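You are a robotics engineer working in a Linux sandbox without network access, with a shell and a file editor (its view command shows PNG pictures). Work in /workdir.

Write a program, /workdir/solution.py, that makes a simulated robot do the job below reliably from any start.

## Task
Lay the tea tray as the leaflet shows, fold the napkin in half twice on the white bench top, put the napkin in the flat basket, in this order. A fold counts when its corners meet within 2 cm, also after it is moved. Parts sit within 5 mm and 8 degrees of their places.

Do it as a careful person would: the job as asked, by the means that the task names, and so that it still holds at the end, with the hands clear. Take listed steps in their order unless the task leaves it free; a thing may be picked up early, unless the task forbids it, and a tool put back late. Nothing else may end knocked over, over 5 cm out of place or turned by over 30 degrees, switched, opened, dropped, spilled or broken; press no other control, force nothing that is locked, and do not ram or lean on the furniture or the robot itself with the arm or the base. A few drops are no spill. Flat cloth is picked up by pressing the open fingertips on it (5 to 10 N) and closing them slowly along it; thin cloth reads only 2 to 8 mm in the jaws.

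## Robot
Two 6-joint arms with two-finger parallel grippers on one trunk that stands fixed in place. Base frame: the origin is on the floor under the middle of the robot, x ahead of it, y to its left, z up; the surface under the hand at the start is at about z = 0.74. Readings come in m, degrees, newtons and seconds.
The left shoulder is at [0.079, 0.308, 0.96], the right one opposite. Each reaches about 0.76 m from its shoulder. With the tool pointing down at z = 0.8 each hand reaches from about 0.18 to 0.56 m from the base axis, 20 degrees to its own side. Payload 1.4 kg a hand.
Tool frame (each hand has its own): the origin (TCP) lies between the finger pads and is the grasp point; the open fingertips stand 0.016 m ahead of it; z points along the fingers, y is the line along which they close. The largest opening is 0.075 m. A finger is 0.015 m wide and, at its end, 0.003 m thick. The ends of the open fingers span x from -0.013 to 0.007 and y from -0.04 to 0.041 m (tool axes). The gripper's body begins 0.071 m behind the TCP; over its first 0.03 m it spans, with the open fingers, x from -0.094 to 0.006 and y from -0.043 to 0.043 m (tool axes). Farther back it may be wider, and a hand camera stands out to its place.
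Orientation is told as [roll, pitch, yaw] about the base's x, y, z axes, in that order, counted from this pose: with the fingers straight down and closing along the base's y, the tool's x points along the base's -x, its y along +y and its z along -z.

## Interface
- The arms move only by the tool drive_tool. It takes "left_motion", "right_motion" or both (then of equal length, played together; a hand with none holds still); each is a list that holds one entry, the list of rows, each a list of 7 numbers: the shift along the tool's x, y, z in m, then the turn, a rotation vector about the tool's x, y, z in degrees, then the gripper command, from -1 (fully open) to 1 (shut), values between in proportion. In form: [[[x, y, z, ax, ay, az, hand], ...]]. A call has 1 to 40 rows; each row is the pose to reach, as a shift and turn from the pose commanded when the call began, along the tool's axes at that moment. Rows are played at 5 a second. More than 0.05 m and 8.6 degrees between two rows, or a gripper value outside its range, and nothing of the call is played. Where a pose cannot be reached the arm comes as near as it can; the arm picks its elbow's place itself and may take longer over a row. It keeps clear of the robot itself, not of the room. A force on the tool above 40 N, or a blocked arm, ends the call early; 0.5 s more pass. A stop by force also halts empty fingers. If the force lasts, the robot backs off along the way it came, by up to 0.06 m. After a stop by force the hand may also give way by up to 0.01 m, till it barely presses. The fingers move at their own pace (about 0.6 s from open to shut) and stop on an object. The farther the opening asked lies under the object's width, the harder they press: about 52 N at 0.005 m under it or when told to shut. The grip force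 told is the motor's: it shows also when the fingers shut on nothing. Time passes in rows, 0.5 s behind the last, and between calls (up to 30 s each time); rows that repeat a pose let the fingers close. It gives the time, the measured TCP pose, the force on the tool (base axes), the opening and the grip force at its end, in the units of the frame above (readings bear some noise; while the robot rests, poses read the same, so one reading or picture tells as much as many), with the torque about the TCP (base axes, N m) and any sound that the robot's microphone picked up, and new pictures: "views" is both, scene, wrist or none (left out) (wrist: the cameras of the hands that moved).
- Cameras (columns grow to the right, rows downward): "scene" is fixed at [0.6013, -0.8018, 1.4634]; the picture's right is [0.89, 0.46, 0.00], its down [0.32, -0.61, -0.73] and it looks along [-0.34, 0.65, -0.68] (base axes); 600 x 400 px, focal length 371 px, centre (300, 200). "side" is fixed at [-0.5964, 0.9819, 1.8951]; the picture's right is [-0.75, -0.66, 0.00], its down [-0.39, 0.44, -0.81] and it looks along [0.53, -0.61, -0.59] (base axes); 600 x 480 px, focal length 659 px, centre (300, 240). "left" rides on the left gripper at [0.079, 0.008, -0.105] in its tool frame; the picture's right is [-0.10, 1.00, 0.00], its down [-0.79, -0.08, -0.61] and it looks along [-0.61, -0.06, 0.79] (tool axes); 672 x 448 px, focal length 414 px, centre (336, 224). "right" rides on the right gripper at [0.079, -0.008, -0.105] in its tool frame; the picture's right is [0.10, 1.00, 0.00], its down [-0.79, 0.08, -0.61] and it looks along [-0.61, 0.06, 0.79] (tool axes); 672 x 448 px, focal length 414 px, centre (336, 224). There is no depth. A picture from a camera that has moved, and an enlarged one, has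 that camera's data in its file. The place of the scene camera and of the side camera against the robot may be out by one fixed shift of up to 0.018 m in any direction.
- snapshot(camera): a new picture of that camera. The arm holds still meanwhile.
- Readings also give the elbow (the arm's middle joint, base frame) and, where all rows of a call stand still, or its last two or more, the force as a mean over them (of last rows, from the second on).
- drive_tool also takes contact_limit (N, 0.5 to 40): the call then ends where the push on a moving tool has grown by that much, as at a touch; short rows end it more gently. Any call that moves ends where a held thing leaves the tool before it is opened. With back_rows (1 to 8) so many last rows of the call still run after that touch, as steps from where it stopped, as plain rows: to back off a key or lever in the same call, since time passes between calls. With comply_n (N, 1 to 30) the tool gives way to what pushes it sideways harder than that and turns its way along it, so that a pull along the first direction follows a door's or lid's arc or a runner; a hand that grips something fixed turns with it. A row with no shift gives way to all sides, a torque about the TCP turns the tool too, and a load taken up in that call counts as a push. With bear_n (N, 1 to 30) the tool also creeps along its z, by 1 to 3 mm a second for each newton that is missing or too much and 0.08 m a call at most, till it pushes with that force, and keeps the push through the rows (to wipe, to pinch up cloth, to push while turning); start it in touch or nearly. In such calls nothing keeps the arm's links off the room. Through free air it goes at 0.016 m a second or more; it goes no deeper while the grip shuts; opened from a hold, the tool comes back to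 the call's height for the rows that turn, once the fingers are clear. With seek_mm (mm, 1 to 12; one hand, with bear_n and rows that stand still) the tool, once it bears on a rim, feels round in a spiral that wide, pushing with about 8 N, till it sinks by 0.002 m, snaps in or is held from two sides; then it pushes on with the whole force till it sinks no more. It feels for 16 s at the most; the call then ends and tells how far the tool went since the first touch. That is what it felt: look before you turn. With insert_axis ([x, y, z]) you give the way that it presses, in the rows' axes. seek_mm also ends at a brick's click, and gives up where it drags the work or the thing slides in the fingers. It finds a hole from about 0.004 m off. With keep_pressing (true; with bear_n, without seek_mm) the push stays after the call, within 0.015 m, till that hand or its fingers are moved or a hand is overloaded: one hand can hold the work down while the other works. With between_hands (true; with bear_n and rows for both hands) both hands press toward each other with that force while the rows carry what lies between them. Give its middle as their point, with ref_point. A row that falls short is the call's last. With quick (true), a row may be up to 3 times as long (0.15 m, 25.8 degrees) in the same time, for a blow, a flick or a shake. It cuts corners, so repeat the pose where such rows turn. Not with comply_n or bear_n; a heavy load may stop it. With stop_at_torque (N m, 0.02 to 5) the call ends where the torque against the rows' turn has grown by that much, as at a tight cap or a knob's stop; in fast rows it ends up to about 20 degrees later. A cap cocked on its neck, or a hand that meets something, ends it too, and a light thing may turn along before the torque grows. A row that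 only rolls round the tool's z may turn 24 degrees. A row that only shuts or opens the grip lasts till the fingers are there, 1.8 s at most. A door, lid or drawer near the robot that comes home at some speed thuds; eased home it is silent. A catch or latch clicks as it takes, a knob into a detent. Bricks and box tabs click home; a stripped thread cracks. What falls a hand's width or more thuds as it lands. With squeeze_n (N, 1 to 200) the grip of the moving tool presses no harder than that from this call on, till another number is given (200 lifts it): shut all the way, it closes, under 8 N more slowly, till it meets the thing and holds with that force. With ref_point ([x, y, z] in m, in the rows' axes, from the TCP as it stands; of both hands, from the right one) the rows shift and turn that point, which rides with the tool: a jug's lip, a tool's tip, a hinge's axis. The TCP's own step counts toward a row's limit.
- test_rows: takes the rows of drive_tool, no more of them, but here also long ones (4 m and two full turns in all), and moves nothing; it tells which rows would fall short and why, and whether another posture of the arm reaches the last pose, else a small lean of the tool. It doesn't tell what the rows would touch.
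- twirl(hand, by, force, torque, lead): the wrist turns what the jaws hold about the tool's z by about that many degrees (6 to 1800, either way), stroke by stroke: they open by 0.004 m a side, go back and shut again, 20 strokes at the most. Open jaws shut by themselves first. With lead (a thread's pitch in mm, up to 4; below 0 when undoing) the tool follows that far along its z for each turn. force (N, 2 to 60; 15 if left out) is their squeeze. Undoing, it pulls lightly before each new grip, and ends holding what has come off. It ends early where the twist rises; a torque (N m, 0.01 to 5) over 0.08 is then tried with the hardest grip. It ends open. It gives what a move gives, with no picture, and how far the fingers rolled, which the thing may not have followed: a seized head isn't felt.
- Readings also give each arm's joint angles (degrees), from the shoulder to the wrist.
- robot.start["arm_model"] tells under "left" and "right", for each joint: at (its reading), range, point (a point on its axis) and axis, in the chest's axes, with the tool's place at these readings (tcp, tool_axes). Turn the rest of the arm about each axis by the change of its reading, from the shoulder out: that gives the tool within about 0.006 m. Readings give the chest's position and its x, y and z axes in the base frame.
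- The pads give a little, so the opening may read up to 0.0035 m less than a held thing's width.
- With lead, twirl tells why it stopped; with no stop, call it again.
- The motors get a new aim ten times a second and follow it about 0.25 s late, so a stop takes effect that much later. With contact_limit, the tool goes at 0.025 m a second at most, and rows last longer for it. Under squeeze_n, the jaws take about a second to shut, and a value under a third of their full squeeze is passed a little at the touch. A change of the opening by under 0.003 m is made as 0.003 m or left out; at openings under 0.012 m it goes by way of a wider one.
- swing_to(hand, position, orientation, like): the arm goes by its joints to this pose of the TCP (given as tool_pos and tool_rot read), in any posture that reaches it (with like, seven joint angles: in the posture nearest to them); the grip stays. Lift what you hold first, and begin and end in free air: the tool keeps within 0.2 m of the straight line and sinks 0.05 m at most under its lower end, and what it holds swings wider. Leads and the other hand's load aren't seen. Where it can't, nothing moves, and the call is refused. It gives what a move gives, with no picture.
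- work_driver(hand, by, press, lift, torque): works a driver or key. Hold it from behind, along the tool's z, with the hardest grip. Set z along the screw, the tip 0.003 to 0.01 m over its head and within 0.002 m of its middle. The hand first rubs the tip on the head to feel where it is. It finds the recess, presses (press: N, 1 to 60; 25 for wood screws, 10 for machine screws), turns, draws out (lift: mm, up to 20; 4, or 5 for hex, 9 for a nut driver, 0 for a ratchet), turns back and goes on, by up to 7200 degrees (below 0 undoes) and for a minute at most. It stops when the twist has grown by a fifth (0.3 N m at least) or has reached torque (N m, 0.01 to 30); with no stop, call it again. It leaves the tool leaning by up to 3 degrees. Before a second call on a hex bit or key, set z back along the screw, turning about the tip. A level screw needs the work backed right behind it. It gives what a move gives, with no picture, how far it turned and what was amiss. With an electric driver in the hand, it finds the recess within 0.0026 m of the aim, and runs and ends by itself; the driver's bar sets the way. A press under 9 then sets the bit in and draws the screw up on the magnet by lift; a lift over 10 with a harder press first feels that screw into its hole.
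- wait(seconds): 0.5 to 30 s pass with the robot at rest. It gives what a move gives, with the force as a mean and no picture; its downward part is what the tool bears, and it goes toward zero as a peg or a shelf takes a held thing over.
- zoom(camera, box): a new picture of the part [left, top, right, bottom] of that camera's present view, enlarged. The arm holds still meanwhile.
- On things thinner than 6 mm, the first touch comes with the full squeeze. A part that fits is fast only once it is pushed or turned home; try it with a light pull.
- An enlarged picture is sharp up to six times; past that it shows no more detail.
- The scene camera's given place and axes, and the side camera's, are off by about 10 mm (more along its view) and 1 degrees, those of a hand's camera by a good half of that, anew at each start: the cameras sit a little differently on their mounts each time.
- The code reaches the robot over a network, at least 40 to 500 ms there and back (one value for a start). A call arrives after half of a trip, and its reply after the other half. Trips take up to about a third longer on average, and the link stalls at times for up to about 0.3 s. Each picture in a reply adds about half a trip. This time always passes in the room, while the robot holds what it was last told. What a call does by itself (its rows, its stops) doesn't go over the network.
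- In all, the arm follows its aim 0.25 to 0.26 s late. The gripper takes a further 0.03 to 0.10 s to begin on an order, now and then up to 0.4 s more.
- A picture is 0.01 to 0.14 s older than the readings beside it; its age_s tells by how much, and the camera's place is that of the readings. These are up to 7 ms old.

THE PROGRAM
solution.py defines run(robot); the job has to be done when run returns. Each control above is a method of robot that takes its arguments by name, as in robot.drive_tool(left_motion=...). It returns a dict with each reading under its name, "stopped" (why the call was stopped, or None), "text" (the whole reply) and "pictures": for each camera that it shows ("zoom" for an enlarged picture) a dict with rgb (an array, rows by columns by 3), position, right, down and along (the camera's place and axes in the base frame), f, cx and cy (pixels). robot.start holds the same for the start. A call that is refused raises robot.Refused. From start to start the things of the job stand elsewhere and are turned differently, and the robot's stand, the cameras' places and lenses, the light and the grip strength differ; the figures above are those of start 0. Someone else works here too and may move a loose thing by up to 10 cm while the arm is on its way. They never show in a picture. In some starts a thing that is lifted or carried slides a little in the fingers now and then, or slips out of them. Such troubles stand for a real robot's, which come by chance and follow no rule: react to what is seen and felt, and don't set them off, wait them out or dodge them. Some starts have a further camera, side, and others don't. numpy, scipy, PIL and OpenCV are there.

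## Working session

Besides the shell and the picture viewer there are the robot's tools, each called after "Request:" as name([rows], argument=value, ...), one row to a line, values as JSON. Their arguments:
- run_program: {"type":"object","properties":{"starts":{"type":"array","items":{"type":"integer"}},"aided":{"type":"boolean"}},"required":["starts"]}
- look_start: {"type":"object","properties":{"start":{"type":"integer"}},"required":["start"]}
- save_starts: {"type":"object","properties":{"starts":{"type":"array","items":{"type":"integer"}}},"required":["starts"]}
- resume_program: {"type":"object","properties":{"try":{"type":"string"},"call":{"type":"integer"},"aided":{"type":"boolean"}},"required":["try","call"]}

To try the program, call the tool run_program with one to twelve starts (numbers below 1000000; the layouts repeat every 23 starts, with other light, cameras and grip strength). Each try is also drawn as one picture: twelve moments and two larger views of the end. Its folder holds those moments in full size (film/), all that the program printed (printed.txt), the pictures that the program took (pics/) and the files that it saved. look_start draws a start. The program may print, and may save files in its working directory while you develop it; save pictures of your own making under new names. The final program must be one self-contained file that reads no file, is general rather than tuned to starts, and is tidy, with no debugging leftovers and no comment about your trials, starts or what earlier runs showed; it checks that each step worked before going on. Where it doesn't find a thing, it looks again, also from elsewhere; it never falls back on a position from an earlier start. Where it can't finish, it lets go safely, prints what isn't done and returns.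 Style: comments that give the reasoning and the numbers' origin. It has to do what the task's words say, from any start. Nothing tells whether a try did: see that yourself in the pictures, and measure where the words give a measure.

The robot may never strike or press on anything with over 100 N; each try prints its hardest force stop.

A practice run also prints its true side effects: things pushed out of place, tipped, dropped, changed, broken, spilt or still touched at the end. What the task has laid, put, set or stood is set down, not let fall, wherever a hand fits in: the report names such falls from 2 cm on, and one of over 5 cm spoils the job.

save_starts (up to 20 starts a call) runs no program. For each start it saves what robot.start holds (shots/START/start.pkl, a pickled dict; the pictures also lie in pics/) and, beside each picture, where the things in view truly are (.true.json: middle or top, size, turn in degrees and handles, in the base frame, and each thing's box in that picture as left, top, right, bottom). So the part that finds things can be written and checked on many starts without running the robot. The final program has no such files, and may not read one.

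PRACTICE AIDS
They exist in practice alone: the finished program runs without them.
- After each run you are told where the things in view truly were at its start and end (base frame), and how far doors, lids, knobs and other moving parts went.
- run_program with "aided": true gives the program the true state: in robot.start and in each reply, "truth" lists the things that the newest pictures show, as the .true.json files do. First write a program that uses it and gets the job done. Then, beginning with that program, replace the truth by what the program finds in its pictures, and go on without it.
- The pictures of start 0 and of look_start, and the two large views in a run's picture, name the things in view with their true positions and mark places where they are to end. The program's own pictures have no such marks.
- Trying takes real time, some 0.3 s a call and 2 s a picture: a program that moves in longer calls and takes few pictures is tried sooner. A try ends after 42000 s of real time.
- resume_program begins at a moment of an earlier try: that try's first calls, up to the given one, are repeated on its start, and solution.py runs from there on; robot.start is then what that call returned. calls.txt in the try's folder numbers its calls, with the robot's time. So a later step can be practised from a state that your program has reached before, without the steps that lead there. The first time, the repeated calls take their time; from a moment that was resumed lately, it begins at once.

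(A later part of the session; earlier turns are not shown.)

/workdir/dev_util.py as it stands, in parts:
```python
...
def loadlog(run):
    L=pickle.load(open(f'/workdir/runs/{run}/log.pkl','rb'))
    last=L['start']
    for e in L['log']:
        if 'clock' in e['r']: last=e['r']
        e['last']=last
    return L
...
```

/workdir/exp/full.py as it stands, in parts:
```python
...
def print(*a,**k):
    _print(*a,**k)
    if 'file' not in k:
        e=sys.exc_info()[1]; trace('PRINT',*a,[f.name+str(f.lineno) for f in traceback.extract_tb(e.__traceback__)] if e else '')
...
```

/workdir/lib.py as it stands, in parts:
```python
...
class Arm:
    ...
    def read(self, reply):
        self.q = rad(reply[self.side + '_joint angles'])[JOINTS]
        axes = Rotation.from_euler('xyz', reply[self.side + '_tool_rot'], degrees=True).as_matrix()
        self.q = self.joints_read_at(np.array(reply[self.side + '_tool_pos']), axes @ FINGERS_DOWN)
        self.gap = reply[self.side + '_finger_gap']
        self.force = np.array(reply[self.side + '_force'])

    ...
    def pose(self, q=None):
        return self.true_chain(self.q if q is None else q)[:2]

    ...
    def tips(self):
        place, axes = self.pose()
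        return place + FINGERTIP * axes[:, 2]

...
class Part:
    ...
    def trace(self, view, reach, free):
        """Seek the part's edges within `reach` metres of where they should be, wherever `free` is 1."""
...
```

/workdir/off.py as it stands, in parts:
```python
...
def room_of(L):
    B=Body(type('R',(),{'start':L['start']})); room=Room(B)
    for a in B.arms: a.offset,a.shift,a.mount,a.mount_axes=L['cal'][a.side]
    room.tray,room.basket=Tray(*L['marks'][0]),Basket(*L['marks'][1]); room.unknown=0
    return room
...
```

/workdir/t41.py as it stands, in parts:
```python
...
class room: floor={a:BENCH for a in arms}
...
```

```bash
cd /workdir; cat src/90_run.py src/25_body.py; cat src/80_napkin.py
```

```text
# ---------------------------------------------------------------- the job

def work_napkin(room, step, folds, worked):
    """Do a step that starts from so many folds, again if need be, till the napkin's outline shows that it worked."""
    for attempt in range(4):
        if room.cloth.folds != folds:
            raise Trouble('the napkin does not lie in the shape that this step needs')
        try:
            step(room, attempt)
        except Trouble as trouble:
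            print(f'Trying again: {trouble}.')
            set_cloth_down(room)
            back_off(room)
        find_napkin(room, FOLDED_EDGE)
        if worked(room.cloth):
            return
    raise Trouble('four attempts did not do it')


def fold_napkin(room):
    find_napkin(room, BENCH + 0.001)
    work_napkin(room, first_fold, 0, lambda cloth: cloth.folds == 1)
    even_corners(room, STRIP_CORNERS, BENCH + 0.002)
    work_napkin(room, second_fold, 1, lambda cloth: cloth.folds == 2)
    even_corners(room, PACKET_CORNERS, BENCH + 0.003)


def put_napkin_away(room):
    # A crease that stands high shows beyond the basket's wall, so a part of the outline may lie outside.
    work_napkin(room, stow, 2, lambda cloth: np.percentile(abs(room.basket.local(cloth.outline)[:, :2]).max(axis=1), 80) < BASKET_HALF + 0.005)


def check_folds(room):
    if not even_corners(room, PACKET_CORNERS, BASKET_FLOOR + 0.003):
        raise Trouble('the corners of the napkin are not seen to meet')


def run(robot):
    room = Room(Body(robot))
    steps = [(survey, 'finding the things'), (lay_tray, 'laying the tea tray'), (fold_napkin, 'folding the napkin twice'),
             (put_napkin_away, 'putting the napkin in the basket'), (check_folds, 'evening the corners of the napkin')]
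    try:
        while steps:
            steps[0][0](room)
            del steps[0]
    except Exception as trouble:
        print(f'Giving up: {trouble}.')
    finally:
        print('Not done: ' + ', '.join(name for _, name in steps) + '.' if steps else 'All done.')
        for leave in (set_cloth_down, back_off, *(partial(Room.park, arm=arm) for arm in room.body.arms)):
            with suppress(Exception):
                leave(room)
class Body:
    """Moves the arms and takes their pictures."""

    def __init__(self, robot):
        self.robot = robot
        self.left, self.right = self.arms = Arm(robot.start, 'left'), Arm(robot.start, 'right')

    def other(self, arm):
        return self.right if arm is self.left else self.left

    def take(self, reply):
        for arm in self.arms:
            arm.read(reply)
        return reply

    def play(self, tracks, gaps=None, pushes=None, cloth=False, **options):
        """Play joint tracks ({arm: rows}) of equal length; gaps and pushes give each arm's opening and downward push.

        Limp cloth can set off the robot's slip stop while it is still held, so with `cloth` the move goes on after that.
        It also goes on where the robot, to spare its trunk, stays up to 12 mm short of a row.
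        """
        count, first = len(next(iter(tracks.values()))), 0
        plans = {arm: (track, np.broadcast_to((gaps or {}).get(arm, arm.jaws), count),
                       np.broadcast_to((pushes or {}).get(arm, 0.0), count)) for arm, track in tracks.items()}
        while first < count:
            motions = {arm.side + '_motion': arm.rows(*(column[first:first + 40] for column in plan))
                       for arm, plan in plans.items()}
            try:
                reply = self.take(self.robot.drive_tool(**motions, **options))
            except self.robot.Refused as refusal:
                reply = {'stopped': f'refused: {refusal}', 'text': ''}
            slip = cloth and re.search(r'row (\d+).*left the tool', reply['stopped'] or '')
            short = re.findall(r'(left|right) hand out of reach[^(]*?(\d+) \(.*?short by ([\d.]+) m', reply['text'])
            for side, last_row, _ in short:
                arm = getattr(self, side)
                if int(last_row) == min(40, count - first):
                    arm.aim = arm.chain(arm.q + arm.drag + arm.sag)[:2]
            first += int(slip[1]) if slip else 40
            if slip:
                for arm in tracks:
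                    arm.goal, arm.aim = arm.q.copy(), arm.chain(arm.q)[:2]
                first = min(first, count - 1)
            elif reply['stopped'] or reply['text'].count('out of reach') > sum(float(by) <= 0.012 for _, _, by in short):
                trace('STOP', reply['stopped'], short)
                for arm in tracks:
                    self.lose_aim(arm)
                return False
        return True

    @staticmethod
    def lose_aim(arm):
        """After a stop the robot's command lies about where the arm is."""
        arm.goal, arm.drag, arm.sag = arm.q.copy(), np.zeros(6), np.zeros(6)
        arm.aim = arm.chain(arm.q)[:2]

    def renew_aim(self, arm):
        """In free air, command the present pose outright, so that the command is known again."""
        place, axes = arm.chain(arm.q)[:2]
        angles = Rotation.from_matrix(axes @ FINGERS_DOWN).as_euler('xyz', degrees=True)
        self.lose_aim(arm)
        try:
            self.take(self.robot.swing_to(hand=arm.side, position=place.tolist(), orientation=angles.tolist(),
                                          like=np.insert(np.degrees(arm.q), 2, 0.0).tolist()))
        except self.robot.Refused:
            pass

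    def settle(self, arms, within=0.001, tries=4):
        """Nudge the command till the readings are at the goal."""
        for _ in range(tries):
            off = [arm for arm in arms if np.linalg.norm(arm.pose()[0] - arm.pose(arm.goal)[0]) > within]
            if not off:
                break
            for arm in off:
                arm.learn_miss()
            self.play({arm: [arm.goal] for arm in off})

    def look(self, arm):
        picture = self.robot.snapshot(camera=arm.side)['pictures'][arm.side]
        return View(picture, arm)


def filled(corners, step):
    """Joint postures with more put between them, so that no joint turns by over `step` at once."""
    return [corners[0]] + [q for a, b in zip(corners, corners[1:])
                           for q in np.linspace(a, b, 2 + int(abs(b - a).max() / step))[1:]]


def paced(arm, corners, step, sweep=rad(6.5)):
    """Rows through joint postures, at most `step` metres and `sweep` apart, easing in and out."""
    fine = np.array(filled(corners, 0.1))
    poses = [arm.pose(q) for q in fine]
    lengths = [max(np.linalg.norm(b[0] - a[0]) / step, np.linalg.norm(turn_of(b[1] @ a[1].T)) / sweep, 1e-6)
               for a, b in zip(poses, poses[1:])]
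    along = np.r_[0, np.cumsum(lengths)]
    count = int(np.ceil(along[-1] + 1))
    speeds = np.minimum(1, 0.5 * np.minimum(np.arange(1, count + 1), np.arange(count, 0, -1)))
    marks = np.cumsum(speeds) / speeds.sum() * along[-1]
    return np.array([np.interp(marks, along, column) for column in fine.T]).T


def straight(arm, start, place, axes, spacing=0.015):
    """Postures along a straight line from posture `start` to a pose, or None."""
    p, r = arm.pose(start)
    swing = turn_of(axes @ r.T)
    count = int(max(np.linalg.norm(place - p) / spacing, np.linalg.norm(swing) / 0.12)) + 1
    track = [start]
    for t in np.arange(1, count + 1) / count:
        track.append(arm.solve(p + t * (place - p), turn(t * swing) @ r, track[-1]))
        if track[-1] is None:
            return None
    return track


# ---------------------------------------------------------------- seeing the napkin

NAPKIN = Kind('napkin', None, [((0.14, 0.8), (-0.1, 0.035))], None)
NAPKIN_SIDE = 0.304
FOLDED_EDGE = BENCH + 0.005  # about how high its edges stand once it is folded
CLOTH_GRID = grid_over([0.13, -0.62], [0.76, 0.42], 0.001)


class Sheet(namedtuple('Sheet', 'origin way')):
    """A frame on the bench, in millimetres and degrees: v runs toward the compass direction `way`, u to its right."""

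    @property
    def u(self):
        return flat(self.way - np.pi / 2)

    @property
    def v(self):
        return flat(self.way)

    def at(self, u, v, z=0):
        return at_height(self.origin, BENCH) + (u * self.u + v * self.v + z * UP) / 1000

    def local(self, points):
        return (points - self.at(0, 0)) @ np.c_[self.u, self.v, UP] * 1000

    def moved(self, u, v):
        return Sheet(self.at(u, v), self.way)

    def halfway(self, other):
        return Sheet((self.origin + other.origin) / 2, (self.way + other.way) / 2)

    def pinch(self, arm, u, v, z, way, lean, tilt, spin):
        return Pinch(arm, self.at(u, v, z), self.way + rad(way), *rad([lean, tilt, spin]))


def off_tray(room, points):
    """The tray's wood is reddish too, so it must not count as cloth."""
    return (abs(room.tray.local(points)[..., :2]) > TRAY_HALF + 0.008).any(axis=-1)


class Cloth:
    """The napkin's outline as seen from above, pieced together from pictures; its edges lie about `level`."""

    def __init__(self, room, views, level):
        red, shown = np.zeros((2, *CLOTH_GRID.shape[:2]))
        for view in (view.without(room.parts) for view in views):
            red += view.from_above(tint_of(view, NAPKIN), CLOTH_GRID, level)
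            shown += view.from_above(view.clear, CLOTH_GRID, level)
        red = red / np.maximum(shown, 0.9) * off_tray(room, np.insert(CLOTH_GRID, 2, BENCH, axis=-1))
        # Closing by 15 mm takes out the white stripes.
        mask = cv2.morphologyEx((red > 0.5).astype(np.uint8), cv2.MORPH_CLOSE, np.ones((15, 15)))
        contour = max(cv2.findContours(mask, cv2.RETR_EXTERNAL, cv2.CHAIN_APPROX_NONE)[0], key=len, default=())
        if len(contour) < 120:
            raise Trouble('the napkin is not to be seen')
        columns, rows = contour[:, 0].T
        self.outline = np.insert(CLOTH_GRID[rows, columns], 2, BENCH, axis=1)
        self.sure = cv2.erode((shown > 0.9).astype(np.uint8), np.ones((15, 15)))[rows, columns] > 0
        (x, y), self.size, degrees = cv2.minAreaRect(self.outline[:, :2].astype(np.float32))
        self.middle, self.way, self.level = np.array([x, y, BENCH]), rad(degrees), level

    @property
    def folds(self):
        """How many of its two sides are halved; None if a side is neither whole nor half, within 3 cm."""
        halved = [side < 0.75 * NAPKIN_SIDE for side in self.size]
        if all(abs(side - NAPKIN_SIDE / (1 + half)) < 0.03 for side, half in zip(self.size, halved)):
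            return sum(halved)
        return None

    def farthest(self, direction):
        return self.outline[(self.outline @ direction).argmax()]

    def hem(self, point, outward):
        """Where the line through a point leaves the outline in this direction."""
        near = self.outline[abs((self.outline - point) @ cross(UP, outward)) < 0.007]
        if not len(near):
            raise Trouble('the napkin has an odd shape')
        reach = (near - point) @ outward
        return point + np.median(reach[reach > reach.max() - 0.008]) * outward

    def middle_of_side(self, outward):
        """The point of a side that lies halfway between the two hems that meet it."""
        along = cross(UP, outward)
        ends = [self.hem(self.farthest(outward + way) - 0.018 * outward, way) for way in (along, -along)]
        return self.hem((ends[0] + ends[1]) / 2, outward)

    def squared(self, way):
        """The frame in the outline's middle that runs along its sides and most nearly this way."""
        return Sheet(self.middle, way + wrapped(4 * (self.way - way)) / 4)

    def near_left(self, way):
        """The frame in the near left corner that runs along the near side, a crease.

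        The crease's rounded back shows about 5 mm inside of where a finger meets it.
        """
        rough = self.squared(way)
        quarter = np.ptp(rough.local(self.outline)[:, 0]) / 4
        a, b = (self.hem(rough.at(u, 0), -rough.v) for u in (-1.3 * quarter, 1.3 * quarter))
        sheet = Sheet(a, heading(b - a) + np.pi / 2)
        left = self.hem(sheet.at(0, 35), -sheet.u)
        return Sheet(self.hem(left + 0.02 * sheet.u, -sheet.v), sheet.way).moved(-25, -6)


def outline_near(room, spot, level):
    """Look at the napkin, which lay about this spot, till all of its outline has been seen, or nearly all; else None.

    The two arms' pictures disagree by some millimetres, so the right one, which grips the creases, looks first.
    """
    views, cloth = [], None
    for arm, swing in zip([room.body.right] * 4 + [None] * 3, (0, -35, 35, -60, 0, 60, -30)):
        views += islice(looks_at(room, spot, [swing], 0, 0.38, arm), 1)
        with suppress(Trouble):
            cloth = Cloth(room, views, level)
            if cloth.sure.mean() > 0.97:
                break
            spot = cloth.outline[~cloth.sure].mean(axis=0)
    return cloth if cloth and cloth.sure.mean() > 0.8 else None


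def find_napkin(room, level):
    """Take the napkin's outline: where it should be, or else wherever looks over the whole bench show it."""
    way = room.napkin.way if room.napkin else 0.0
    room.cloth = room.napkin and outline_near(room, room.napkin.origin, level)
    for looks in (OVERVIEW[:4], OVERVIEW[4:]):
        with suppress(Trouble):
            room.cloth = room.cloth or outline_near(room, Cloth(room, looks_everywhere(room, looks), level).middle, level)
    if not room.cloth:
        raise Trouble('the napkin is not to be seen')
    room.napkin = room.cloth.squared(way)
    trace('CLOTH', np.round(room.cloth.size, 3), room.cloth.middle, round(np.degrees(room.napkin.way)), round(room.cloth.sure.mean(), 2))


def check_unmoved(room, arm):
    """What a hand's camera shows of the napkin's outline must lie about where it was taken."""
    now = Cloth(room, [room.body.look(arm)], room.cloth.level)
    near = now.outline[now.sure & (np.linalg.norm(now.outline - arm.tips(), axis=1) < 0.2)]
    if len(near) > 60 and np.percentile(cKDTree(room.cloth.outline).query(near)[0], 70) > 0.022:
        raise Trouble('the napkin has been moved')


def flat_corner(room, view, near, outward):
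    """The corner, pointing `outward`, of cloth that lies flat within 5 cm of a place, and whether it shows in full."""
    cloth = Cloth(room, [view], BENCH + 0.002)
    reach = np.where(np.linalg.norm(cloth.outline - near, axis=1) < 0.05, cloth.outline @ outward, -np.inf)
    if not np.isfinite(reach.max()):
        return near + 0.015 * outward, False
    return cloth.outline[reach.argmax()], cloth.sure[reach.argmax()]


class Corner(namedtuple('Corner', 'arm place across along')):
    """A corner of the outline as one arm sees it, and the directions that lead in from it across and along the stripes."""

    def at(self, across, along):
        return self.place + (across * self.across + along * self.along) / 1000


def top_corner(view, cloth, corner):
    """How far the top layer's corner lies inside a corner of the outline (mm across and along), or None.

    Its hems do not show against the layers below, but the end of its first white stripe does, 30 mm from that corner.
    The stripe is followed outward from 66 mm in, where those of the lower layers are covered.
    """
    across, along = np.arange(12, 84), np.arange(66, -14, -2)
    white = ramp(view.colour[..., 2] / view.colour[..., 0], 0.7, 0.9)
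    # A stripe is 8 mm wide, with red on both sides, and the next one lies 40 mm farther in.
    sides, middles = ([sample(white, view.pixels(corner.at(across[:, None] + by, along[:, None, None]))) for by in (-reach, reach)]
                      for reach in (8, 1.5))
    lines = np.minimum(*middles) - np.maximum(*sides) - 0.4
    hem = (cloth.hem(corner.at(20, along[0]), -corner.across) - corner.place) @ corner.across * 1000
    lines[0, abs(across - hem - 40) > 20] = -np.inf
    totals = np.array(list(accumulate(lines, lambda before, row: row + maximum_filter1d(before, 3))))
    row, column = np.unravel_index(totals.argmax(), totals.shape)
    return np.array([across[column] - 30, along[row]]) if totals.max() > 8 else None


def view_corner(room, signs, level):
    """The corner that lies this way (signs of u and v) from the napkin's middle, and the top layer's corner in it."""
    across, along = -signs[0] * room.napkin.u, -signs[1] * room.napkin.v
    outward = -across - along
    # Leaning back, the hand looks steeply enough to see over the basket's near wall.
    for view in looks_at(room, room.cloth.farthest(outward) - 0.025 * outward, (0, -35, 35), -10, 0.3):
        cloth = Cloth(room, [view], level)
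        index = (cloth.outline @ outward).argmax()
        corner = Corner(view.arm, at_height(cloth.outline[index], level), across, along)
        top = top_corner(view, cloth, corner)
        if cloth.sure[index] and top is not None:
            return corner, top
    raise Trouble('the corners of the napkin are not to be seen')


def raised_corner(room, views, near, outward):
    """The corner, pointing `outward`, of cloth that stands in the air near a place, where two sight lines cross."""
    across_rays = []
    for view in views:
        pixels = grid_over([0.5, 0.5], view.size, 1).swapaxes(0, 1)
        red = tint_of(view, NAPKIN) * view.without(room.parts).clear * off_tray(room, view.on_level(pixels, TRAY_RIM))
        expected, beyond = view.pixels(np.array([near, near + 0.01 * outward]))
        pieces = cv2.connectedComponents(((red > 0.5) & (np.linalg.norm(pixels - expected, axis=2) < 90)).astype(np.uint8))[1]
        sizes = np.bincount(pieces.ravel())
        cloth = pixels[(pieces > 0) & (sizes[pieces] > 60)]
        if not len(cloth):
            raise Trouble('the raised corner of the napkin is not to be seen')
        ray = unit(view.rays(cloth[(cloth @ (beyond - expected)).argmax()]))
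        across_rays.append(np.eye(3) - np.outer(ray, ray))
    return np.linalg.solve(sum(across_rays), sum(plane @ view.place for plane, view in zip(across_rays, views)))
```

```bash
cd /workdir; cat t148.py; cat t153.py; sed -n 1,200p runs/051_start306/trace.txt | grep -n "" | sed -n '/===== fold/,$p' | cut -c1-220
```

```text
from off import *
import sys
# t148.py RUN_start a b : calls
L=loadlog(sys.argv[1]); room=room_of(L); side=sys.argv[4] if len(sys.argv)>4 else 'right'; arm=getattr(room.body,side)
for e in L['log']:
    if 'state' in e: arm.shift=e['state']['shift'][side=='right']
    if int(sys.argv[2])<=e['n']<=int(sys.argv[3]):
        r=e['r']
        if 'clock' not in r: print(e['n'],e['call']); continue
        arm.read(r); p,A=arm.pose(); t=arm.tips(); low=min((t+s*arm.gap/2*A[:,1])[2] for s in(1,-1))
        print(e['n'],e['call'][:5],r['clock'],'tips',((t-BENCH*UP)*1e3).round(),'low %.1f'%((low-BENCH)*1e3),'gap %.1f'%(arm.gap*1e3),'F',r[side+'_force'],'elbow %.0f'%np.degrees(arm.elbow(arm.q)),np.degrees(arm.q).round().astype(int),r['stopped'] or '',[l for l in r['text'].split('\n') if 'reach' in l or 'sound' in l])
print([t['corners'] for e in L['log'] if e['n']==int(sys.argv[2]) for t in e['last']['truth'] if t['name']=='napkin'])
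from off import *
import sys
ims=[];lab=[]
for d in sys.argv[1:]:
    L=loadlog(d); room=room_of(L); arm=room.body.right
    T=[l.split() for l in open(f'runs/{d}/trace.txt')]
    for i,l in enumerate(T):
        if len(l)>1 and l[1]=='strip' and T[i+1][1]=='slow':
            n=int(T[i+1][0]); e=[e for e in L['log'][:n] if e['r'].get('pictures')][-1]
            v=view_of(room,e); arm.read(L['log'][n-1]['r']); t=arm.tips(); A=arm.pose()[1]
            way=rad(float([x for x in T[:i] if x[1]=='CLOTH'][-1][4])); fr=Sheet(t,way)
            im=show(rect(v,fr,5,60,.3)); cv2.circle(im,(200,200),4,(0,255,0),1)
            for r in (e['r'],e['last']):
              for tr in r.get('truth',[]):
                if tr['name']=='napkin':
                    for c in fr.local(np.array(tr['corners'])): cv2.circle(im,(int((c[0]+60)/.3),int((60-c[1])/.3)),4,(0,0,255),1)
            a=fr.local(t+.0075*A[:,0]); b=fr.local(t-.0075*A[:,0]); cv2.line(im,*[(int((c[0]+60)/.3),int((60-c[1])/.3)) for c in(a,b)],(0,255,0))
            ims.append(im); lab.append(f"{d[9:]} {T[i+1][2]} {np.degrees(arm.q).round().astype(int)[[3,4,5]]}")
sheet(ims,4,'v/a.png',lab)
139:367 ===== fold clock 696 real 2212
140:374 CLOTH [0.307,0.314] [0.353,-0.149,0.74] -3 0.98
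141:374 flat [153,150,1] [146,-154,1] [-156,-154,2] [-149,151,1] 74.9 74.9 125
142:374 SHEET [0.3,-0.002,0.74] 8 19.3
143:386 slow 2.0 2.0
144:388 pinched [151,130,1] [146,-128,1] [-156,-127,2] [-150,126,1] 2.0 1.7 
145:393 laid [300,160,2] [297,157,1] [-5,154,1] [-2,149,2] 2.0 1.7 
146:400 CLOTH [0.154,0.311] [0.407,-0.139,0.74] 9 1.0
147:402 corners +1+1 r seen [-4,2] true [0,2,0] [3,5,-1] MAX 3
148:405 corners -1+1 l seen [6,2] true [-4,-3,-1] [0,3,0] MAX 6
149:408 LANDMARK Basket [0.2,-0.8,3.9] 0.1
150:408 SHEET [0.32,-0.06,0.74] 24 13.7
151:408 strip [300,152,2] [297,149,1] [-5,150,1] [-2,144,2] 74.6 74.9 
152:417 slow 0.0
153:418 PRINT Trying again: the right hand has not got hold of the napkin. ['work_napkin2950', 'second_fold2741', 'take_end2686', 'take_crease2442', 'check_cloth2348']
154:428 CLOTH [0.154,0.305] [0.404,-0.14,0.74] 10 1.0
155:430 LANDMARK Basket [0.1,-1.7,0.5] -0.1
156:430 SHEET [0.32,-0.06,0.74] 24 13.3
157:430 strip [299,154,2] [296,150,1] [-7,155,1] [-3,150,2] 74.6 74.6 
158:442 slow 0.0
159:443 PRINT Trying again: the right hand has not got hold of the napkin. ['work_napkin2950', 'second_fold2741', 'take_end2686', 'take_crease2442', 'check_cloth2348']
160:453 CLOTH [0.154,0.303] [0.401,-0.139,0.74] 11 1.0
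161:455 LANDMARK Basket [0.4,-2.1,0.6] -0.1
162:455 SHEET [0.32,-0.06,0.74] 24 13.3
163:455 strip [299,153,2] [297,151,1] [-6,155,1] [-3,149,2] 74.6 74.6 
164:464 slow 0.0
165:465 PRINT Trying again: the right hand has not got hold of the napkin. ['work_napkin2950', 'second_fold2741', 'take_end2686', 'take_crease2442', 'check_cloth2348']
166:475 CLOTH [0.154,0.302] [0.399,-0.139,0.74] 12 1.0
167:477 LANDMARK Basket [0.4,-2.,0.5] -0.1
168:477 SHEET [0.32,-0.06,0.74] 24 13.3
169:477 strip [299,153,2] [297,149,1] [-6,156,1] [-3,150,2] 74.6 74.9 
170:490 slow 0.0
171:491 PRINT Trying again: the right hand has not got hold of the napkin. ['work_napkin2950', 'second_fold2741', 'take_end2686', 'take_crease2442', 'check_cloth2348']
172:501 CLOTH [0.154,0.303] [0.396,-0.138,0.74] 13 1.0
173:501 PRINT Giving up: four attempts did not do it. ['run2985', 'g3097', 'fold_napkin2965', 'work_napkin2958']
174:501 PRINT Not done: folding the napkin twice, putting the napkin in the basket, evening the corners of the napkin. 
175:506 basket [37,-148,1] [34,-146,-1] [-33,150,-1] [-38,145,1] at [176,299,2] MAX 306 74.6 74.6 
176:506 ===== end clock 1041 real 3488
```

```bash
cd /workdir; cat src/20_arm.py; cat exp/devlog.py
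```

```text
# ---------------------------------------------------------------- the arms

JOINTS = [0, 1, 3, 4, 5, 6]  # the third of the seven readings is not a joint
FULL_GAP = 0.075
FINGERTIP = 0.016  # ahead of the TCP
# Nominal place and rotation vector of each hand camera in its tool frame.
MOUNTS = {'left': ([0.0792, 0.0079, -0.1054], [-0.4969, -0.5473, 1.6017]),
          'right': ([0.0794, -0.0078, -0.1045], [-0.5336, -0.4839, 1.4153])}
# How far each joint trails its command when it slides (friction over stiffness).
FRICTION = rad([0.24, 0.65, 0.55, 0.42, 0.40, 0.40])
# The joints' stiffness in N m per radian, from how far the arm gives under a known push.
STIFFNESS = np.array([80.0, 80.0, 80.0, 10.0, 10.0, 10.0])
# How far each joint gives beyond its reading, per metre of lever to the hand's weight.
GIVE = np.array([0.0, 0.02, 0.0, 0.18, 0.2, 0.0])
# The elbow is straight at 14 degrees. Near that the arm can no longer correct its reach, and
# the joints' friction reads as a force large enough to stop it; so it stays well bent if it can.
STRAIGHT_ELBOW, LEAST_ELBOW, EASY_ELBOW = rad([14, 27, 44])


class Arm:
    """Kinematics, calibration and state of one arm.

    Joint angles are always the motors' readings. Poses are true ones: the
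    wrist sits some degrees off its readings and the whole arm a few
    centimetres off its place, which `offset` and `shift` make good.
    """

    def __init__(self, start, side):
        model, chest = start['arm_model'][side], np.array(start['chest position'])
        self.side, self.sign = side, 1 if side == 'left' else -1
        self.model_at = rad(model['at'])[JOINTS]
        self.low, self.high = rad(model['range'])[JOINTS].T + rad([[2.5], [-2.5]])
        self.low[2] = LEAST_ELBOW
        self.points = np.array(model['point'])[JOINTS] + chest
        self.axes = unit(np.array(model['axis'])[JOINTS])
        self.twists = np.zeros((6, 4, 4))
        self.twists[:, :3] = np.dstack([cross(np.eye(3), self.axes[:, None]), cross(self.points, self.axes)])
        self.tcp = np.array(model['tcp']) + chest
        self.tool_axes = squared_up(np.array(model['tool_axes']).T)
        self.offset, self.shift = np.zeros(6), np.zeros(3)
        self.mount, self.mount_axes = np.array(MOUNTS[side][0]), turn(MOUNTS[side][1])
        self.q = self.model_at.copy()
        self.read(start)
        self.jaws = self.gap            # the opening last asked for
        self.goal = self.q.copy()       # where the joints were last meant to go
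        self.drag = np.zeros(6)         # the command's lead over that, against friction
        self.sag = np.zeros(6)          # and against load, learnt from the readings
        self.aim = self.chain(self.q)[:2]
        self.load = self.held = None    # the part in the fingers, and its pose in the tool frame
        self.way_back = None          # the move that would return it
        self.pinch = None               # where it was last sent while at the napkin
        self.white = np.full(3, 150, np.float32)  # the bench as this hand's camera last saw it

    def chain(self, q):
        """Tool place and axes, and each joint's point and axis, of the ideal arm."""
        angles = (q - self.model_at)[:, None, None]
        steps = np.eye(4) + np.sin(angles) * self.twists + (1 - np.cos(angles)) * (self.twists @ self.twists)
        frames = np.array(list(accumulate(steps, np.dot)))
        axes, places = frames[:, :3, :3], frames[:, :3, 3]
        return (axes[5] @ self.tcp + places[5], axes[5] @ self.tool_axes,
                (axes @ self.points[:, :, None])[:, :, 0] + places, (axes @ self.axes[:, :, None])[:, :, 0])

    def unchain(self, place, axes, seed, low, high):
        """Joint angles of the ideal arm for a pose, and how far they miss it."""
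        q, miss = np.clip(seed, low, high), np.inf
        for _ in range(40):
            p, r, points, directions = self.chain(q)
            error = np.concatenate([place - p, 0.2 * turn_of(axes @ r.T)])
            before, miss = miss, np.linalg.norm(error)
            if miss < 3e-5 or abs(before - miss) < 2e-3 * miss:
                break
            jacobian = np.concatenate([cross(directions, p - points).T, 0.2 * directions.T])
            step = np.linalg.solve(jacobian.T @ jacobian + 1e-5 * np.eye(6), jacobian.T @ error)
            q = np.clip(q + step * min(1.0, 0.5 / (abs(step).max() + 1e-9)), low, high)
        return q, miss

    def joints_read_at(self, place, axes):
        """Joint readings behind a pose reading, which is finer than they are."""
        return self.unchain(place, axes, self.q, self.low - 0.08, self.high + 0.08)[0]

    def read(self, reply):
        self.q = rad(reply[self.side + '_joint angles'])[JOINTS]
        axes = Rotation.from_euler('xyz', reply[self.side + '_tool_rot'], degrees=True).as_matrix()
        self.q = self.joints_read_at(np.array(reply[self.side + '_tool_pos']), axes @ FINGERS_DOWN)
        self.gap = reply[self.side + '_finger_gap']
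        self.force = np.array(reply[self.side + '_force'])

    def give(self, q):
        place, axes, points, directions = self.chain(q)
        lever = place - 0.1 * axes[:, 2] - points
        return GIVE * (directions[:, 1] * lever[:, 0] - directions[:, 0] * lever[:, 1])

    def true_chain(self, q):
        place, axes, points, _ = self.chain(q + self.offset + self.give(q + self.offset))
        return place + self.shift, axes, points + self.shift

    def pose(self, q=None):
        return self.true_chain(self.q if q is None else q)[:2]

    def bearing(self, place):
        """Compass direction and distance of a place from the shoulder's upright axis."""
        way = place - self.shift - self.points[0]
        return heading(way), np.hypot(way[0], way[1])

    def elbow(self, q):
        """The elbow's bend: as it reads or, if that is less, as the stretch to the wrist's true place has it."""
        shoulder, elbow, wrist = self.chain(q + self.offset)[2][1:4]
        stretch, upper, fore = np.linalg.norm([wrist + self.shift - shoulder, elbow - shoulder, wrist - elbow], axis=1)
        return min(q[2], STRAIGHT_ELBOW + 2 * np.arccos(min(1.0, stretch / (upper + fore))))

    def solve(self, place, axes, seed=None):
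        """Joint readings that put the tool truly at this pose, or None."""
        if seed is None:
            azimuth = self.bearing(place)[0]
            twist = wrapped(heading(axes[:, 1]) - np.pi / 2 - azimuth)
            seed = np.array([-self.sign * azimuth, 0.6, 1.4, 0.9, np.pi / 2, self.sign * twist])
        q, miss = self.unchain(place - self.shift, axes, seed + self.offset,
                               self.low + self.offset, self.high + self.offset)
        if miss > 3e-4:
            return None
        q = q - self.offset - self.give(q - self.give(q))
        return q if self.elbow(q) > LEAST_ELBOW else None

    def upright(self, axes):
        """The tool axes nearest to these that hold the load upright."""
        top = axes @ self.held[1][:, 2]
        return turn(cross(top, UP) / np.sinc(np.arccos(min(1.0, top[2])) / np.pi)) @ axes

    def tips(self):
        place, axes = self.pose()
        return place + FINGERTIP * axes[:, 2]

    def lead_per_newton(self, q):
        """The command's lead that presses the fingertips straight down.

        A command that merely lies below the bench would also tip the hand, for the joints give unequally.
        """
        place, axes, points, directions = self.chain(q + self.offset)
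        return -cross(directions, place + FINGERTIP * axes[:, 2] - points)[:, 2] / STIFFNESS

    def rows(self, track, gaps, pushes):
        """drive_tool rows for a track of joint angles, led ahead by friction, sag and the push."""
        place, axes = self.aim
        rows = []
        for q, gap, push in zip(track, gaps, pushes):
            self.drag = np.clip(self.drag + 6 * (q - self.goal), -FRICTION, FRICTION)
            self.goal = q
            lead = self.drag + self.sag + push * self.lead_per_newton(q)
            self.aim = self.chain(np.clip(q + lead, self.low - 0.035, self.high + 0.035))[:2]
            rows.append([*(axes.T @ (self.aim[0] - place)), *np.degrees(turn_of(axes.T @ self.aim[1])),
                         np.clip(1 - 2 * gap / FULL_GAP, -1, 1)])
        self.jaws = gaps[-1]
        return [[[float(value) for value in row] for row in rows]]

    def learn_miss(self):
        """Lead the next command by what the last one missed; a joint that must turn back crosses its friction."""
        miss = self.goal - self.q
        back = (miss * self.drag < 0) & (abs(miss) > rad(0.12))
        self.drag[back] = 0.5 * FRICTION[back] * np.sign(miss[back])
        self.sag = np.clip(self.sag + 0.9 * miss, -rad(4), rad(4))


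import pickle, time
class Logged:
    """dev only: records every call"""
    def __init__(s,robot):
        s.__dict__.update(r=robot,start=robot.start,Refused=robot.Refused,log=[],tag='',last=robot.start,truth={})
    def __getattr__(s,n):
        f=getattr(s.r,n)
        def call(**k):
            r=f(**k)
            if 'clock' in r: s.last=r
            rec={a:b for a,b in r.items() if a!='pictures'}
            rec['pictures']={c:dict({a:b for a,b in p.items() if a!='rgb'},png=cv2.imencode('.png',np.asarray(p['rgb']))[1]) for c,p in r.get('pictures',{}).items()}
            s.log.append(dict(n=len(s.log)+1,call=n,args=k,tag=s.tag,r=rec))
            room=globals().get('ROOM',[None])[0]
            if room and n=='snapshot': s.log[-1]['state']=dict(parts=[(p.kind.name,p.place,p.axes) for p in room.parts],shift=[a.shift for a in room.body.arms],white=[a.white for a in room.body.arms],marks=[t and (*t.place[:2],t.yaw) for t in (room.tray,room.basket)])
            return r
        return call
    def extra(s): return [l for l in s.last['text'].split('\n') if not l.startswith(('left_','right_','chest','clock','left joints','right joints'))]
    def save(s,**k): pickle.dump(dict(start=s.start,log=s.log,**k),open('log.pkl','wb'))
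LOG=[None]
def trace(*a):
    r=LOG[0]; print(len(r.log) if r else '',*[np.array2string(x,precision=3,suppress_small=True,separator=',').replace(' ','') if isinstance(x,np.ndarray) else x for x in a],file=TRACE)
    if r and a[0] in('HOP',): r.tag=a[1]
import sys,io
TRACE=open('trace.txt','w',buffering=1)

def save_room(robot,room):
    robot.save(cal={a.side:(a.offset,a.shift,a.mount,a.mount_axes) for a in room.body.arms},marks=[t and (*t.place[:2],t.yaw) for t in (room.tray,room.basket)])
```

```bash
cd /workdir; python3 t148.py 051_start306 409 418; python3 t148.py 051_start306 431 443; grep -n "strip\|slow" runs/051_start*/trace.txt | grep -A1 " strip " | grep slow | cut -c1-100
```

```text
409 drive 839.5 tips [303. -18.  50.] low 43.5 gap 39.9 F [0.2, -2.6, 0.3] elbow 102 [ 63  37 102  39 114 -35]  []
410 snapshot
411 drive 841.5 tips [302. -18.  17.] low 10.5 gap 39.9 F [1.0, -1.2, 1.7] elbow 103 [ 63  42 103  33 114 -35]  []
412 drive 842.5 tips [302. -24.  16.] low 8.9 gap 39.9 F [0.6, 1.0, 1.9] elbow 103 [ 62  42 103  34 114 -35]  []
413 drive 843.4 tips [302. -22.  16.] low 9.4 gap 39.9 F [2.4, 4.8, -1.9] elbow 103 [ 63  42 103  33 114 -35]  []
414 drive 845.2 tips [302. -22.  10.] low 3.4 gap 39.9 F [-1.9, -3.7, 7.2] elbow 104 [ 63  42 104  31 114 -35]  []
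415 drive 847.9 tips [322. -19.  11.] low 4.2 gap 39.9 F [0.1, 0.5, 1.1] elbow 100 [ 60  44 100  33 114 -37]  []
416 drive 849.6 tips [323. -19.   7.] low 4.9 gap 11.9 F [-2.5, -3.4, 5.1] elbow 100 [ 60  45 100  32 114 -38]  []
417 drive 850.8 tips [322. -21.   5.] low 5.2 gap 0.0 F [0.6, 1.7, 2.5] elbow 101 [ 60  45 101  32 114 -38]  []
418 drive 852.1 tips [322. -21.   5.] low 5.2 gap 0.0 F [-0.8, 0.3, 2.8] elbow 100 [ 60  45 100  32 114 -38]  []
[[[0.452, 0.025, 0.741], [0.307, -0.009, 0.75], [0.351, -0.302, 0.747], [0.5, -0.276, 0.742]]]
431 drive 893.7 tips [297. -26.  48.] low 41.5 gap 39.6 F [-1.9, -4.6, 1.1] elbow 104 [ 63  36 104  38 114 -36]  []
432 snapshot
433 drive 895.7 tips [297. -27.  16.] low 9.0 gap 39.6 F [0.0, 0.4, 1.7] elbow 106 [ 63  40 106  32 114 -36]  []
434 drive 896.6 tips [298. -28.  15.] low 8.0 gap 39.6 F [-1.4, -4.1, 1.7] elbow 106 [ 63  40 106  32 114 -36]  []
435 drive 897.7 tips [299. -27.  14.] low 7.5 gap 39.6 F [2.5, 6.4, -3.0] elbow 106 [ 63  40 106  32 114 -36]  []
436 drive 898.6 tips [297. -27.  15.] low 7.9 gap 39.6 F [2.0, 4.9, -2.5] elbow 106 [ 63  40 106  32 114 -36]  []
437 drive 900.4 tips [297. -27.   7.] low 0.0 gap 39.6 F [-0.8, -1.4, 4.9] elbow 106 [ 63  41 106  30 114 -35]  []
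438 drive 901.7 tips [298. -26.   8.] low 1.6 gap 39.6 F [0.8, -0.6, 0.3] elbow 106 [ 63  41 106  30 114 -35]  []
439 drive 902.7 tips [298. -29.   9.] low 2.7 gap 39.6 F [-0.2, 1.0, -1.2] elbow 106 [ 63  41 106  31 114 -36]  []
440 drive 903.6 tips [298. -27.  10.] low 3.0 gap 39.6 F [0.0, -1.4, -1.2] elbow 106 [ 63  41 106  31 114 -36]  []
441 drive 905.3 tips [321. -21.   6.] low 3.8 gap 11.6 F [-3.1, -2.5, 0.4] elbow 102 [ 60  43 102  30 114 -38]  []
442 drive 906.7 tips [321. -20.   4.] low 4.4 gap 0.0 F [-2.7, -4.1, 1.5] elbow 102 [ 60  44 102  30 114 -38]  []
443 drive 908.0 tips [321. -20.   4.] low 4.4 gap 0.0 F [-1.8, -3.0, 1.2] elbow 102 [ 60  44 102  30 114 -38]  []
[[[0.45, 0.026, 0.741], [0.303, -0.012, 0.745], [0.351, -0.302, 0.746], [0.501, -0.276, 0.742]]]
runs/051_start299/trace.txt:165:458 slow 2.2
runs/051_start300/trace.txt:236:670 slow 1.9
runs/051_start301/trace.txt:171:477 slow 2.0
runs/051_start304/trace.txt:162:481 slow 2.1
runs/051_start306/trace.txt:152:417 slow 0.0
runs/051_start306/trace.txt:158:442 slow 0.0
runs/051_start306/trace.txt:164:464 slow 0.0
runs/051_start306/trace.txt:170:490 slow 0.0
runs/051_start310/trace.txt:170:493 slow 2.1
runs/051_start311/trace.txt:165:475 slow 2.0
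runs/051_start312/trace.txt:180:474 slow 1.8
runs/051_start313/trace.txt:153:411 slow 1.9
runs/051_start315/trace.txt:163:438 slow 1.9
runs/051_start318/trace.txt:168:457 slow 2.1
runs/051_start319/trace.txt:161:450 slow 11.1
```

```bash
cd /workdir; cat > t157.py <<'E'
from off import *
import sys,glob
for d in sorted(sum([glob.glob(f'runs/{r}_start*') for r in sys.argv[1:]],[])):
    d=d[5:]
    try: L=loadlog(d); room=room_of(L)
    except Exception as e: continue
    arm=room.body.right
    T=[l.split() for l in open(f'runs/{d}/trace.txt')]
    for i,l in enumerate(T[:-1]):
        if len(l)>1 and l[1]=='strip' and T[i+1][1]=='slow':
            n=int(T[i+1][0]); k=[e['n'] for e in L['log'][:n] if e['r'].get('pictures')][-1]
            rows=[]
            for e in L['log'][k:n]:
                r=e['r']; arm.read(r); p,A=arm.pose(); t=arm.tips(); rows.append((min((t+s*arm.gap/2*A[:,1])[2] for s in(1,-1))*1e3,r['right_force'][2],len(e['args']['right_motion'][0])))
            R=np.array(rows); j=[m for m in range(1,len(R)) if R[m,2]>=4][0]
            lean=np.degrees(np.arcsin(abs(A[2,1])))
            print(d,'gap',T[i+1][2],'lean %.0f'%lean,'drop %.1f F %.1f |'%(R[j-1,0]-R[j,0],R[j,1]),'low',(R[j+1:,0]-R[j,0]).round(1),'F',R[-2:,1], np.degrees(arm.q).round().astype(int)[2:5])
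E
python3 t157.py 049 050 051; cat exp/nap.py exp/zk.py
```

```text
050_start209 gap 2.0 lean 20 drop 6.8 F 4.4 | low [5.5 0.6 1.2 0.2 1.4] F [3.5 0.6] [ 50  56 112]
050_start210 gap 0.0 lean 21 drop 5.1 F 10.1 | low [1.1 0.8 1.8] F [4.1 2.6] [111  24 112]
050_start210 gap 0.0 lean 20 drop 8.7 F 5.3 | low [2.2 3.6 4.  3.6 1.9 2.1] F [2.  1.3] [113  22 111]
050_start210 gap 9.4 lean 21 drop 6.4 F 6.7 | low [3.6 0.5 1.4 2.2 3.8] F [2.2 2.9] [109  18 108]
050_start211 gap 2.2 lean 15 drop 3.6 F 8.8 | low [1.4 0.9 1.4 1.1 2.4 4.1] F [3.7 3.2] [110  25 109]
050_start211 gap 0.0 lean 20 drop 5.0 F 9.1 | low [1.7 1.6 3.3 2.2 4.4] F [2.9 2.1] [115   7 107]
050_start211 gap 0.0 lean 20 drop 9.1 F 4.9 | low [2.3 1.5 0.  1. ] F [2.8 1.3] [115   7 107]
050_start211 gap 0.0 lean 20 drop 9.6 F 6.3 | low [2.7 1.7 2.9 2.3 3.  4.2] F [1.6 0.7] [117   6 106]
050_start212 gap 1.9 lean 20 drop 2.8 F 6.4 | low [2.2 0.8 0.7 1.4 0.1 1.3] F [3.  2.3] [ 74  47 114]
050_start230 gap 2.1 lean 20 drop 5.6 F 8.5 | low [1.7 0.6 1.6 0.7 0.2 0.9] F [5.  2.9] [112  24 113]
050_start232 gap 2.0 lean 20 drop 3.1 F 4.5 | low [6.7 0.7 0.8 1.  0.1 0.6] F [2.5 4.4] [ 46  59 112]
050_start235 gap 1.9 lean 20 drop 3.4 F 6.6 | low [ 1.4  1.1  0.9 -0.   0.7] F [2.5 1.6] [ 75  46 114]
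050_start239 gap 2.0 lean 20 drop 4.2 F 8.2 | low [0.8 0.7 1.4 1.  0.2 1.8] F [2.7 2.3] [105  30 112]
050_start242 gap 2.0 lean 20 drop 0.9 F 7.2 | low [3.7 0.5 2.8 0.9 0.2 1.4] F [3.  2.7] [ 80  41 115]
050_start245 gap 2.0 lean 20 drop 6.1 F 6.3 | low [0.2 0.7 0.4 1.7] F [2.6 2.1] [ 77  33 109]
050_start247 gap 2.2 lean 21 drop 5.8 F 6.9 | low [3.1 0.5 0.5 0.9 0.5 2.1] F [1.9 2.7] [109  27 113]
050_start250 gap 2.0 lean 20 drop 5.3 F 9.1 | low [ 1.9  0.6 -0.   1.3] F [4.3 2.1] [110  23 111]
051_start299 gap 2.2 lean 20 drop 5.1 F 5.9 | low [2.3 1.  1.1 0.2 1.8] F [2.8 2.3] [ 97  34 113]
051_start300 gap 1.9 lean 20 drop 2.6 F 6.4 | low [1.5 0.4 1.2] F [2.9 3.4] [ 78  42 114]
051_start301 gap 2.0 lean 20 drop 5.4 F 4.6 | low [2.6 0.2 0.3 0.7 1.7] F [1.9 0.9] [ 51  56 112]
051_start304 gap 2.1 lean 20 drop 6.2 F 4.5 | low [6.9 2.2 0.4 0.5 0.  1.8] F [3.4 1.6] [103  17 108]
051_start306 gap 0.0 lean 20 drop 6.0 F 7.2 | low [0.8 1.5 1.8] F [5.1 2.5] [101  32 114]
051_start306 gap 0.0 lean 20 drop 7.9 F 4.9 | low [1.6 2.7 3.  3.8 4.3] F [0.4 1.5] [102  30 114]
051_start306 gap 0.0 lean 20 drop 8.4 F 5.5 | low [1.6 1.5 2.8] F [3.3 1.1] [104  29 114]
051_start306 gap 0.0 lean 20 drop 8.4 F 5.3 | low [1.2 1.7 5.6 5.3 1.5 3.1] F [3.8 1.9] [106  28 113]
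051_start310 gap 2.1 lean 20 drop 5.8 F 6.4 | low [4.1 1.2 0.3 1.2] F [3.  3.6] [115  13 110]
051_start311 gap 2.0 lean 20 drop 2.1 F 8.6 | low [0.3 1.  0.7 1.1 0.1 2.1] F [2.7 1.8] [ 98  30 115]
051_start312 gap 1.8 lean 21 drop 3.6 F 5.3 | low [2.2 1.9 2.  0.8 0.6 4.6] F [4.  4.2] [ 78  43 112]
051_start313 gap 1.9 lean 21 drop 6.3 F 8.2 | low [1.8 0.6 0.3 2.5] F [3.5 2.8] [111  13 112]
051_start315 gap 1.9 lean 20 drop 6.8 F 7.4 | low [0.8 0.4 1.6] F [3.7 3.3] [113  16 109]
051_start318 gap 2.1 lean 20 drop 4.7 F 5.9 | low [1.6 0.5 0.4 1.4] F [3.1 2.2] [ 79  38 112]
051_start319 gap 11.1 lean 21 drop 7.8 F 7.4 | low [1.8 0.4 0.8 1.6 3.5 3.9] F [4.1 3.9] [118  12 109]
import os,re
def setup(robot):
    n=re.search(r'start(\d+)',os.getcwd()).group(1)
    if 'arm_model' not in robot.start or 'scene' not in robot.start.get('pictures',{}):
        first=pickle.load(open(f'/workdir/runs/{FIRST_RUN}_start{n}/log.pkl','rb'))['start']
        now={**first,**robot.start,'pictures':first['pictures']}; robot=LOG[0]=Logged(robot); robot.start=robot.last=now; things=first['truth']
        B=Body(type('R',(),{'start':first})); B.robot=robot
        for a in B.arms: a.read(now); a.jaws=a.gap
    else:
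        robot=LOG[0]=Logged(robot); B=Body(robot); things=robot.start['truth']
    room=Room(B); c=CALS[n]
    for a in B.arms:
        o,sh,m,r=map(np.array,c[a.side]); a.offset,a.shift,a.mount,a.mount_axes=o,sh,m,turn(r); B.renew_aim(a)
    room.tray,room.basket=Tray(*c['marks'][0]),Basket(*c['marks'][1]); room.unknown=0; room.leaflet=Leaflet([.69,0,BENCH],0.,1.)
    K={'small cup':CUP,'tea tin':TIN,'tea strainer':STRAINER,'teapot lid':LID,'clay teapot':TEAPOT}
    for t in things:
        if t['name'] in K:
            p=at_height(t['centre'],BENCH); R=about_z(rad(t['yaw']))
            room.parts.append(Part(K[t['name']],p-R@[.022,.0145,0]*(t['name']=='clay teapot'),R))
    return robot,room,n
FIRST_RUN='031'
def nap(robot,label=''):
    for t in robot.last.get('truth',[]):
        if t['name']=='napkin':
            C=np.array(t['own_corners']); d=lambda i,j:((C[i]-C[j])*1e3@about_z(getattr(nap,'ang',0.))).round().astype(int)[:2].tolist()
            if label: trace('NAP',label,'top %d'%((t['top_z']-BENCH)*1e3),'open',t['lies_open'],'x',d(3,0),d(2,1),'y',d(0,1),d(3,2),'max %d'%(cdist(C,C).max()*1e3),'z',((C[:,2]-BENCH)*1e3).round().astype(int))
            return C
def shot(robot,at,half=55):
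    p=robot.start['pictures']['scene']; l=np.array([p['right'],p['down'],p['along']])@(at-p['position']); u=np.array([p['cx'],p['cy']])+p['f']*l[:2]/l[2]
    robot.zoom(camera='scene',box=[int(u[0]-1.5*half),int(u[1]-half),int(u[0]+1.5*half),int(u[1]+half)])
@guarded
def run(robot,room,n):
    PICS[0]=False; TRUST[0]=1e9
    room.napkin=Sheet(at_height(nap(robot).mean(0),BENCH),0.)
    globals()['was_moved']=lambda room,thing:False
    LOG[0].tag='fold'; fold_napkin(room); LOG[0].tag='away'; put_napkin_away(room); LOG[0].tag='even'
    try: check_folds(room)
    finally: probe('basket',Sheet(room.basket.place,basket_sheet(room).way-np.pi/2))
```

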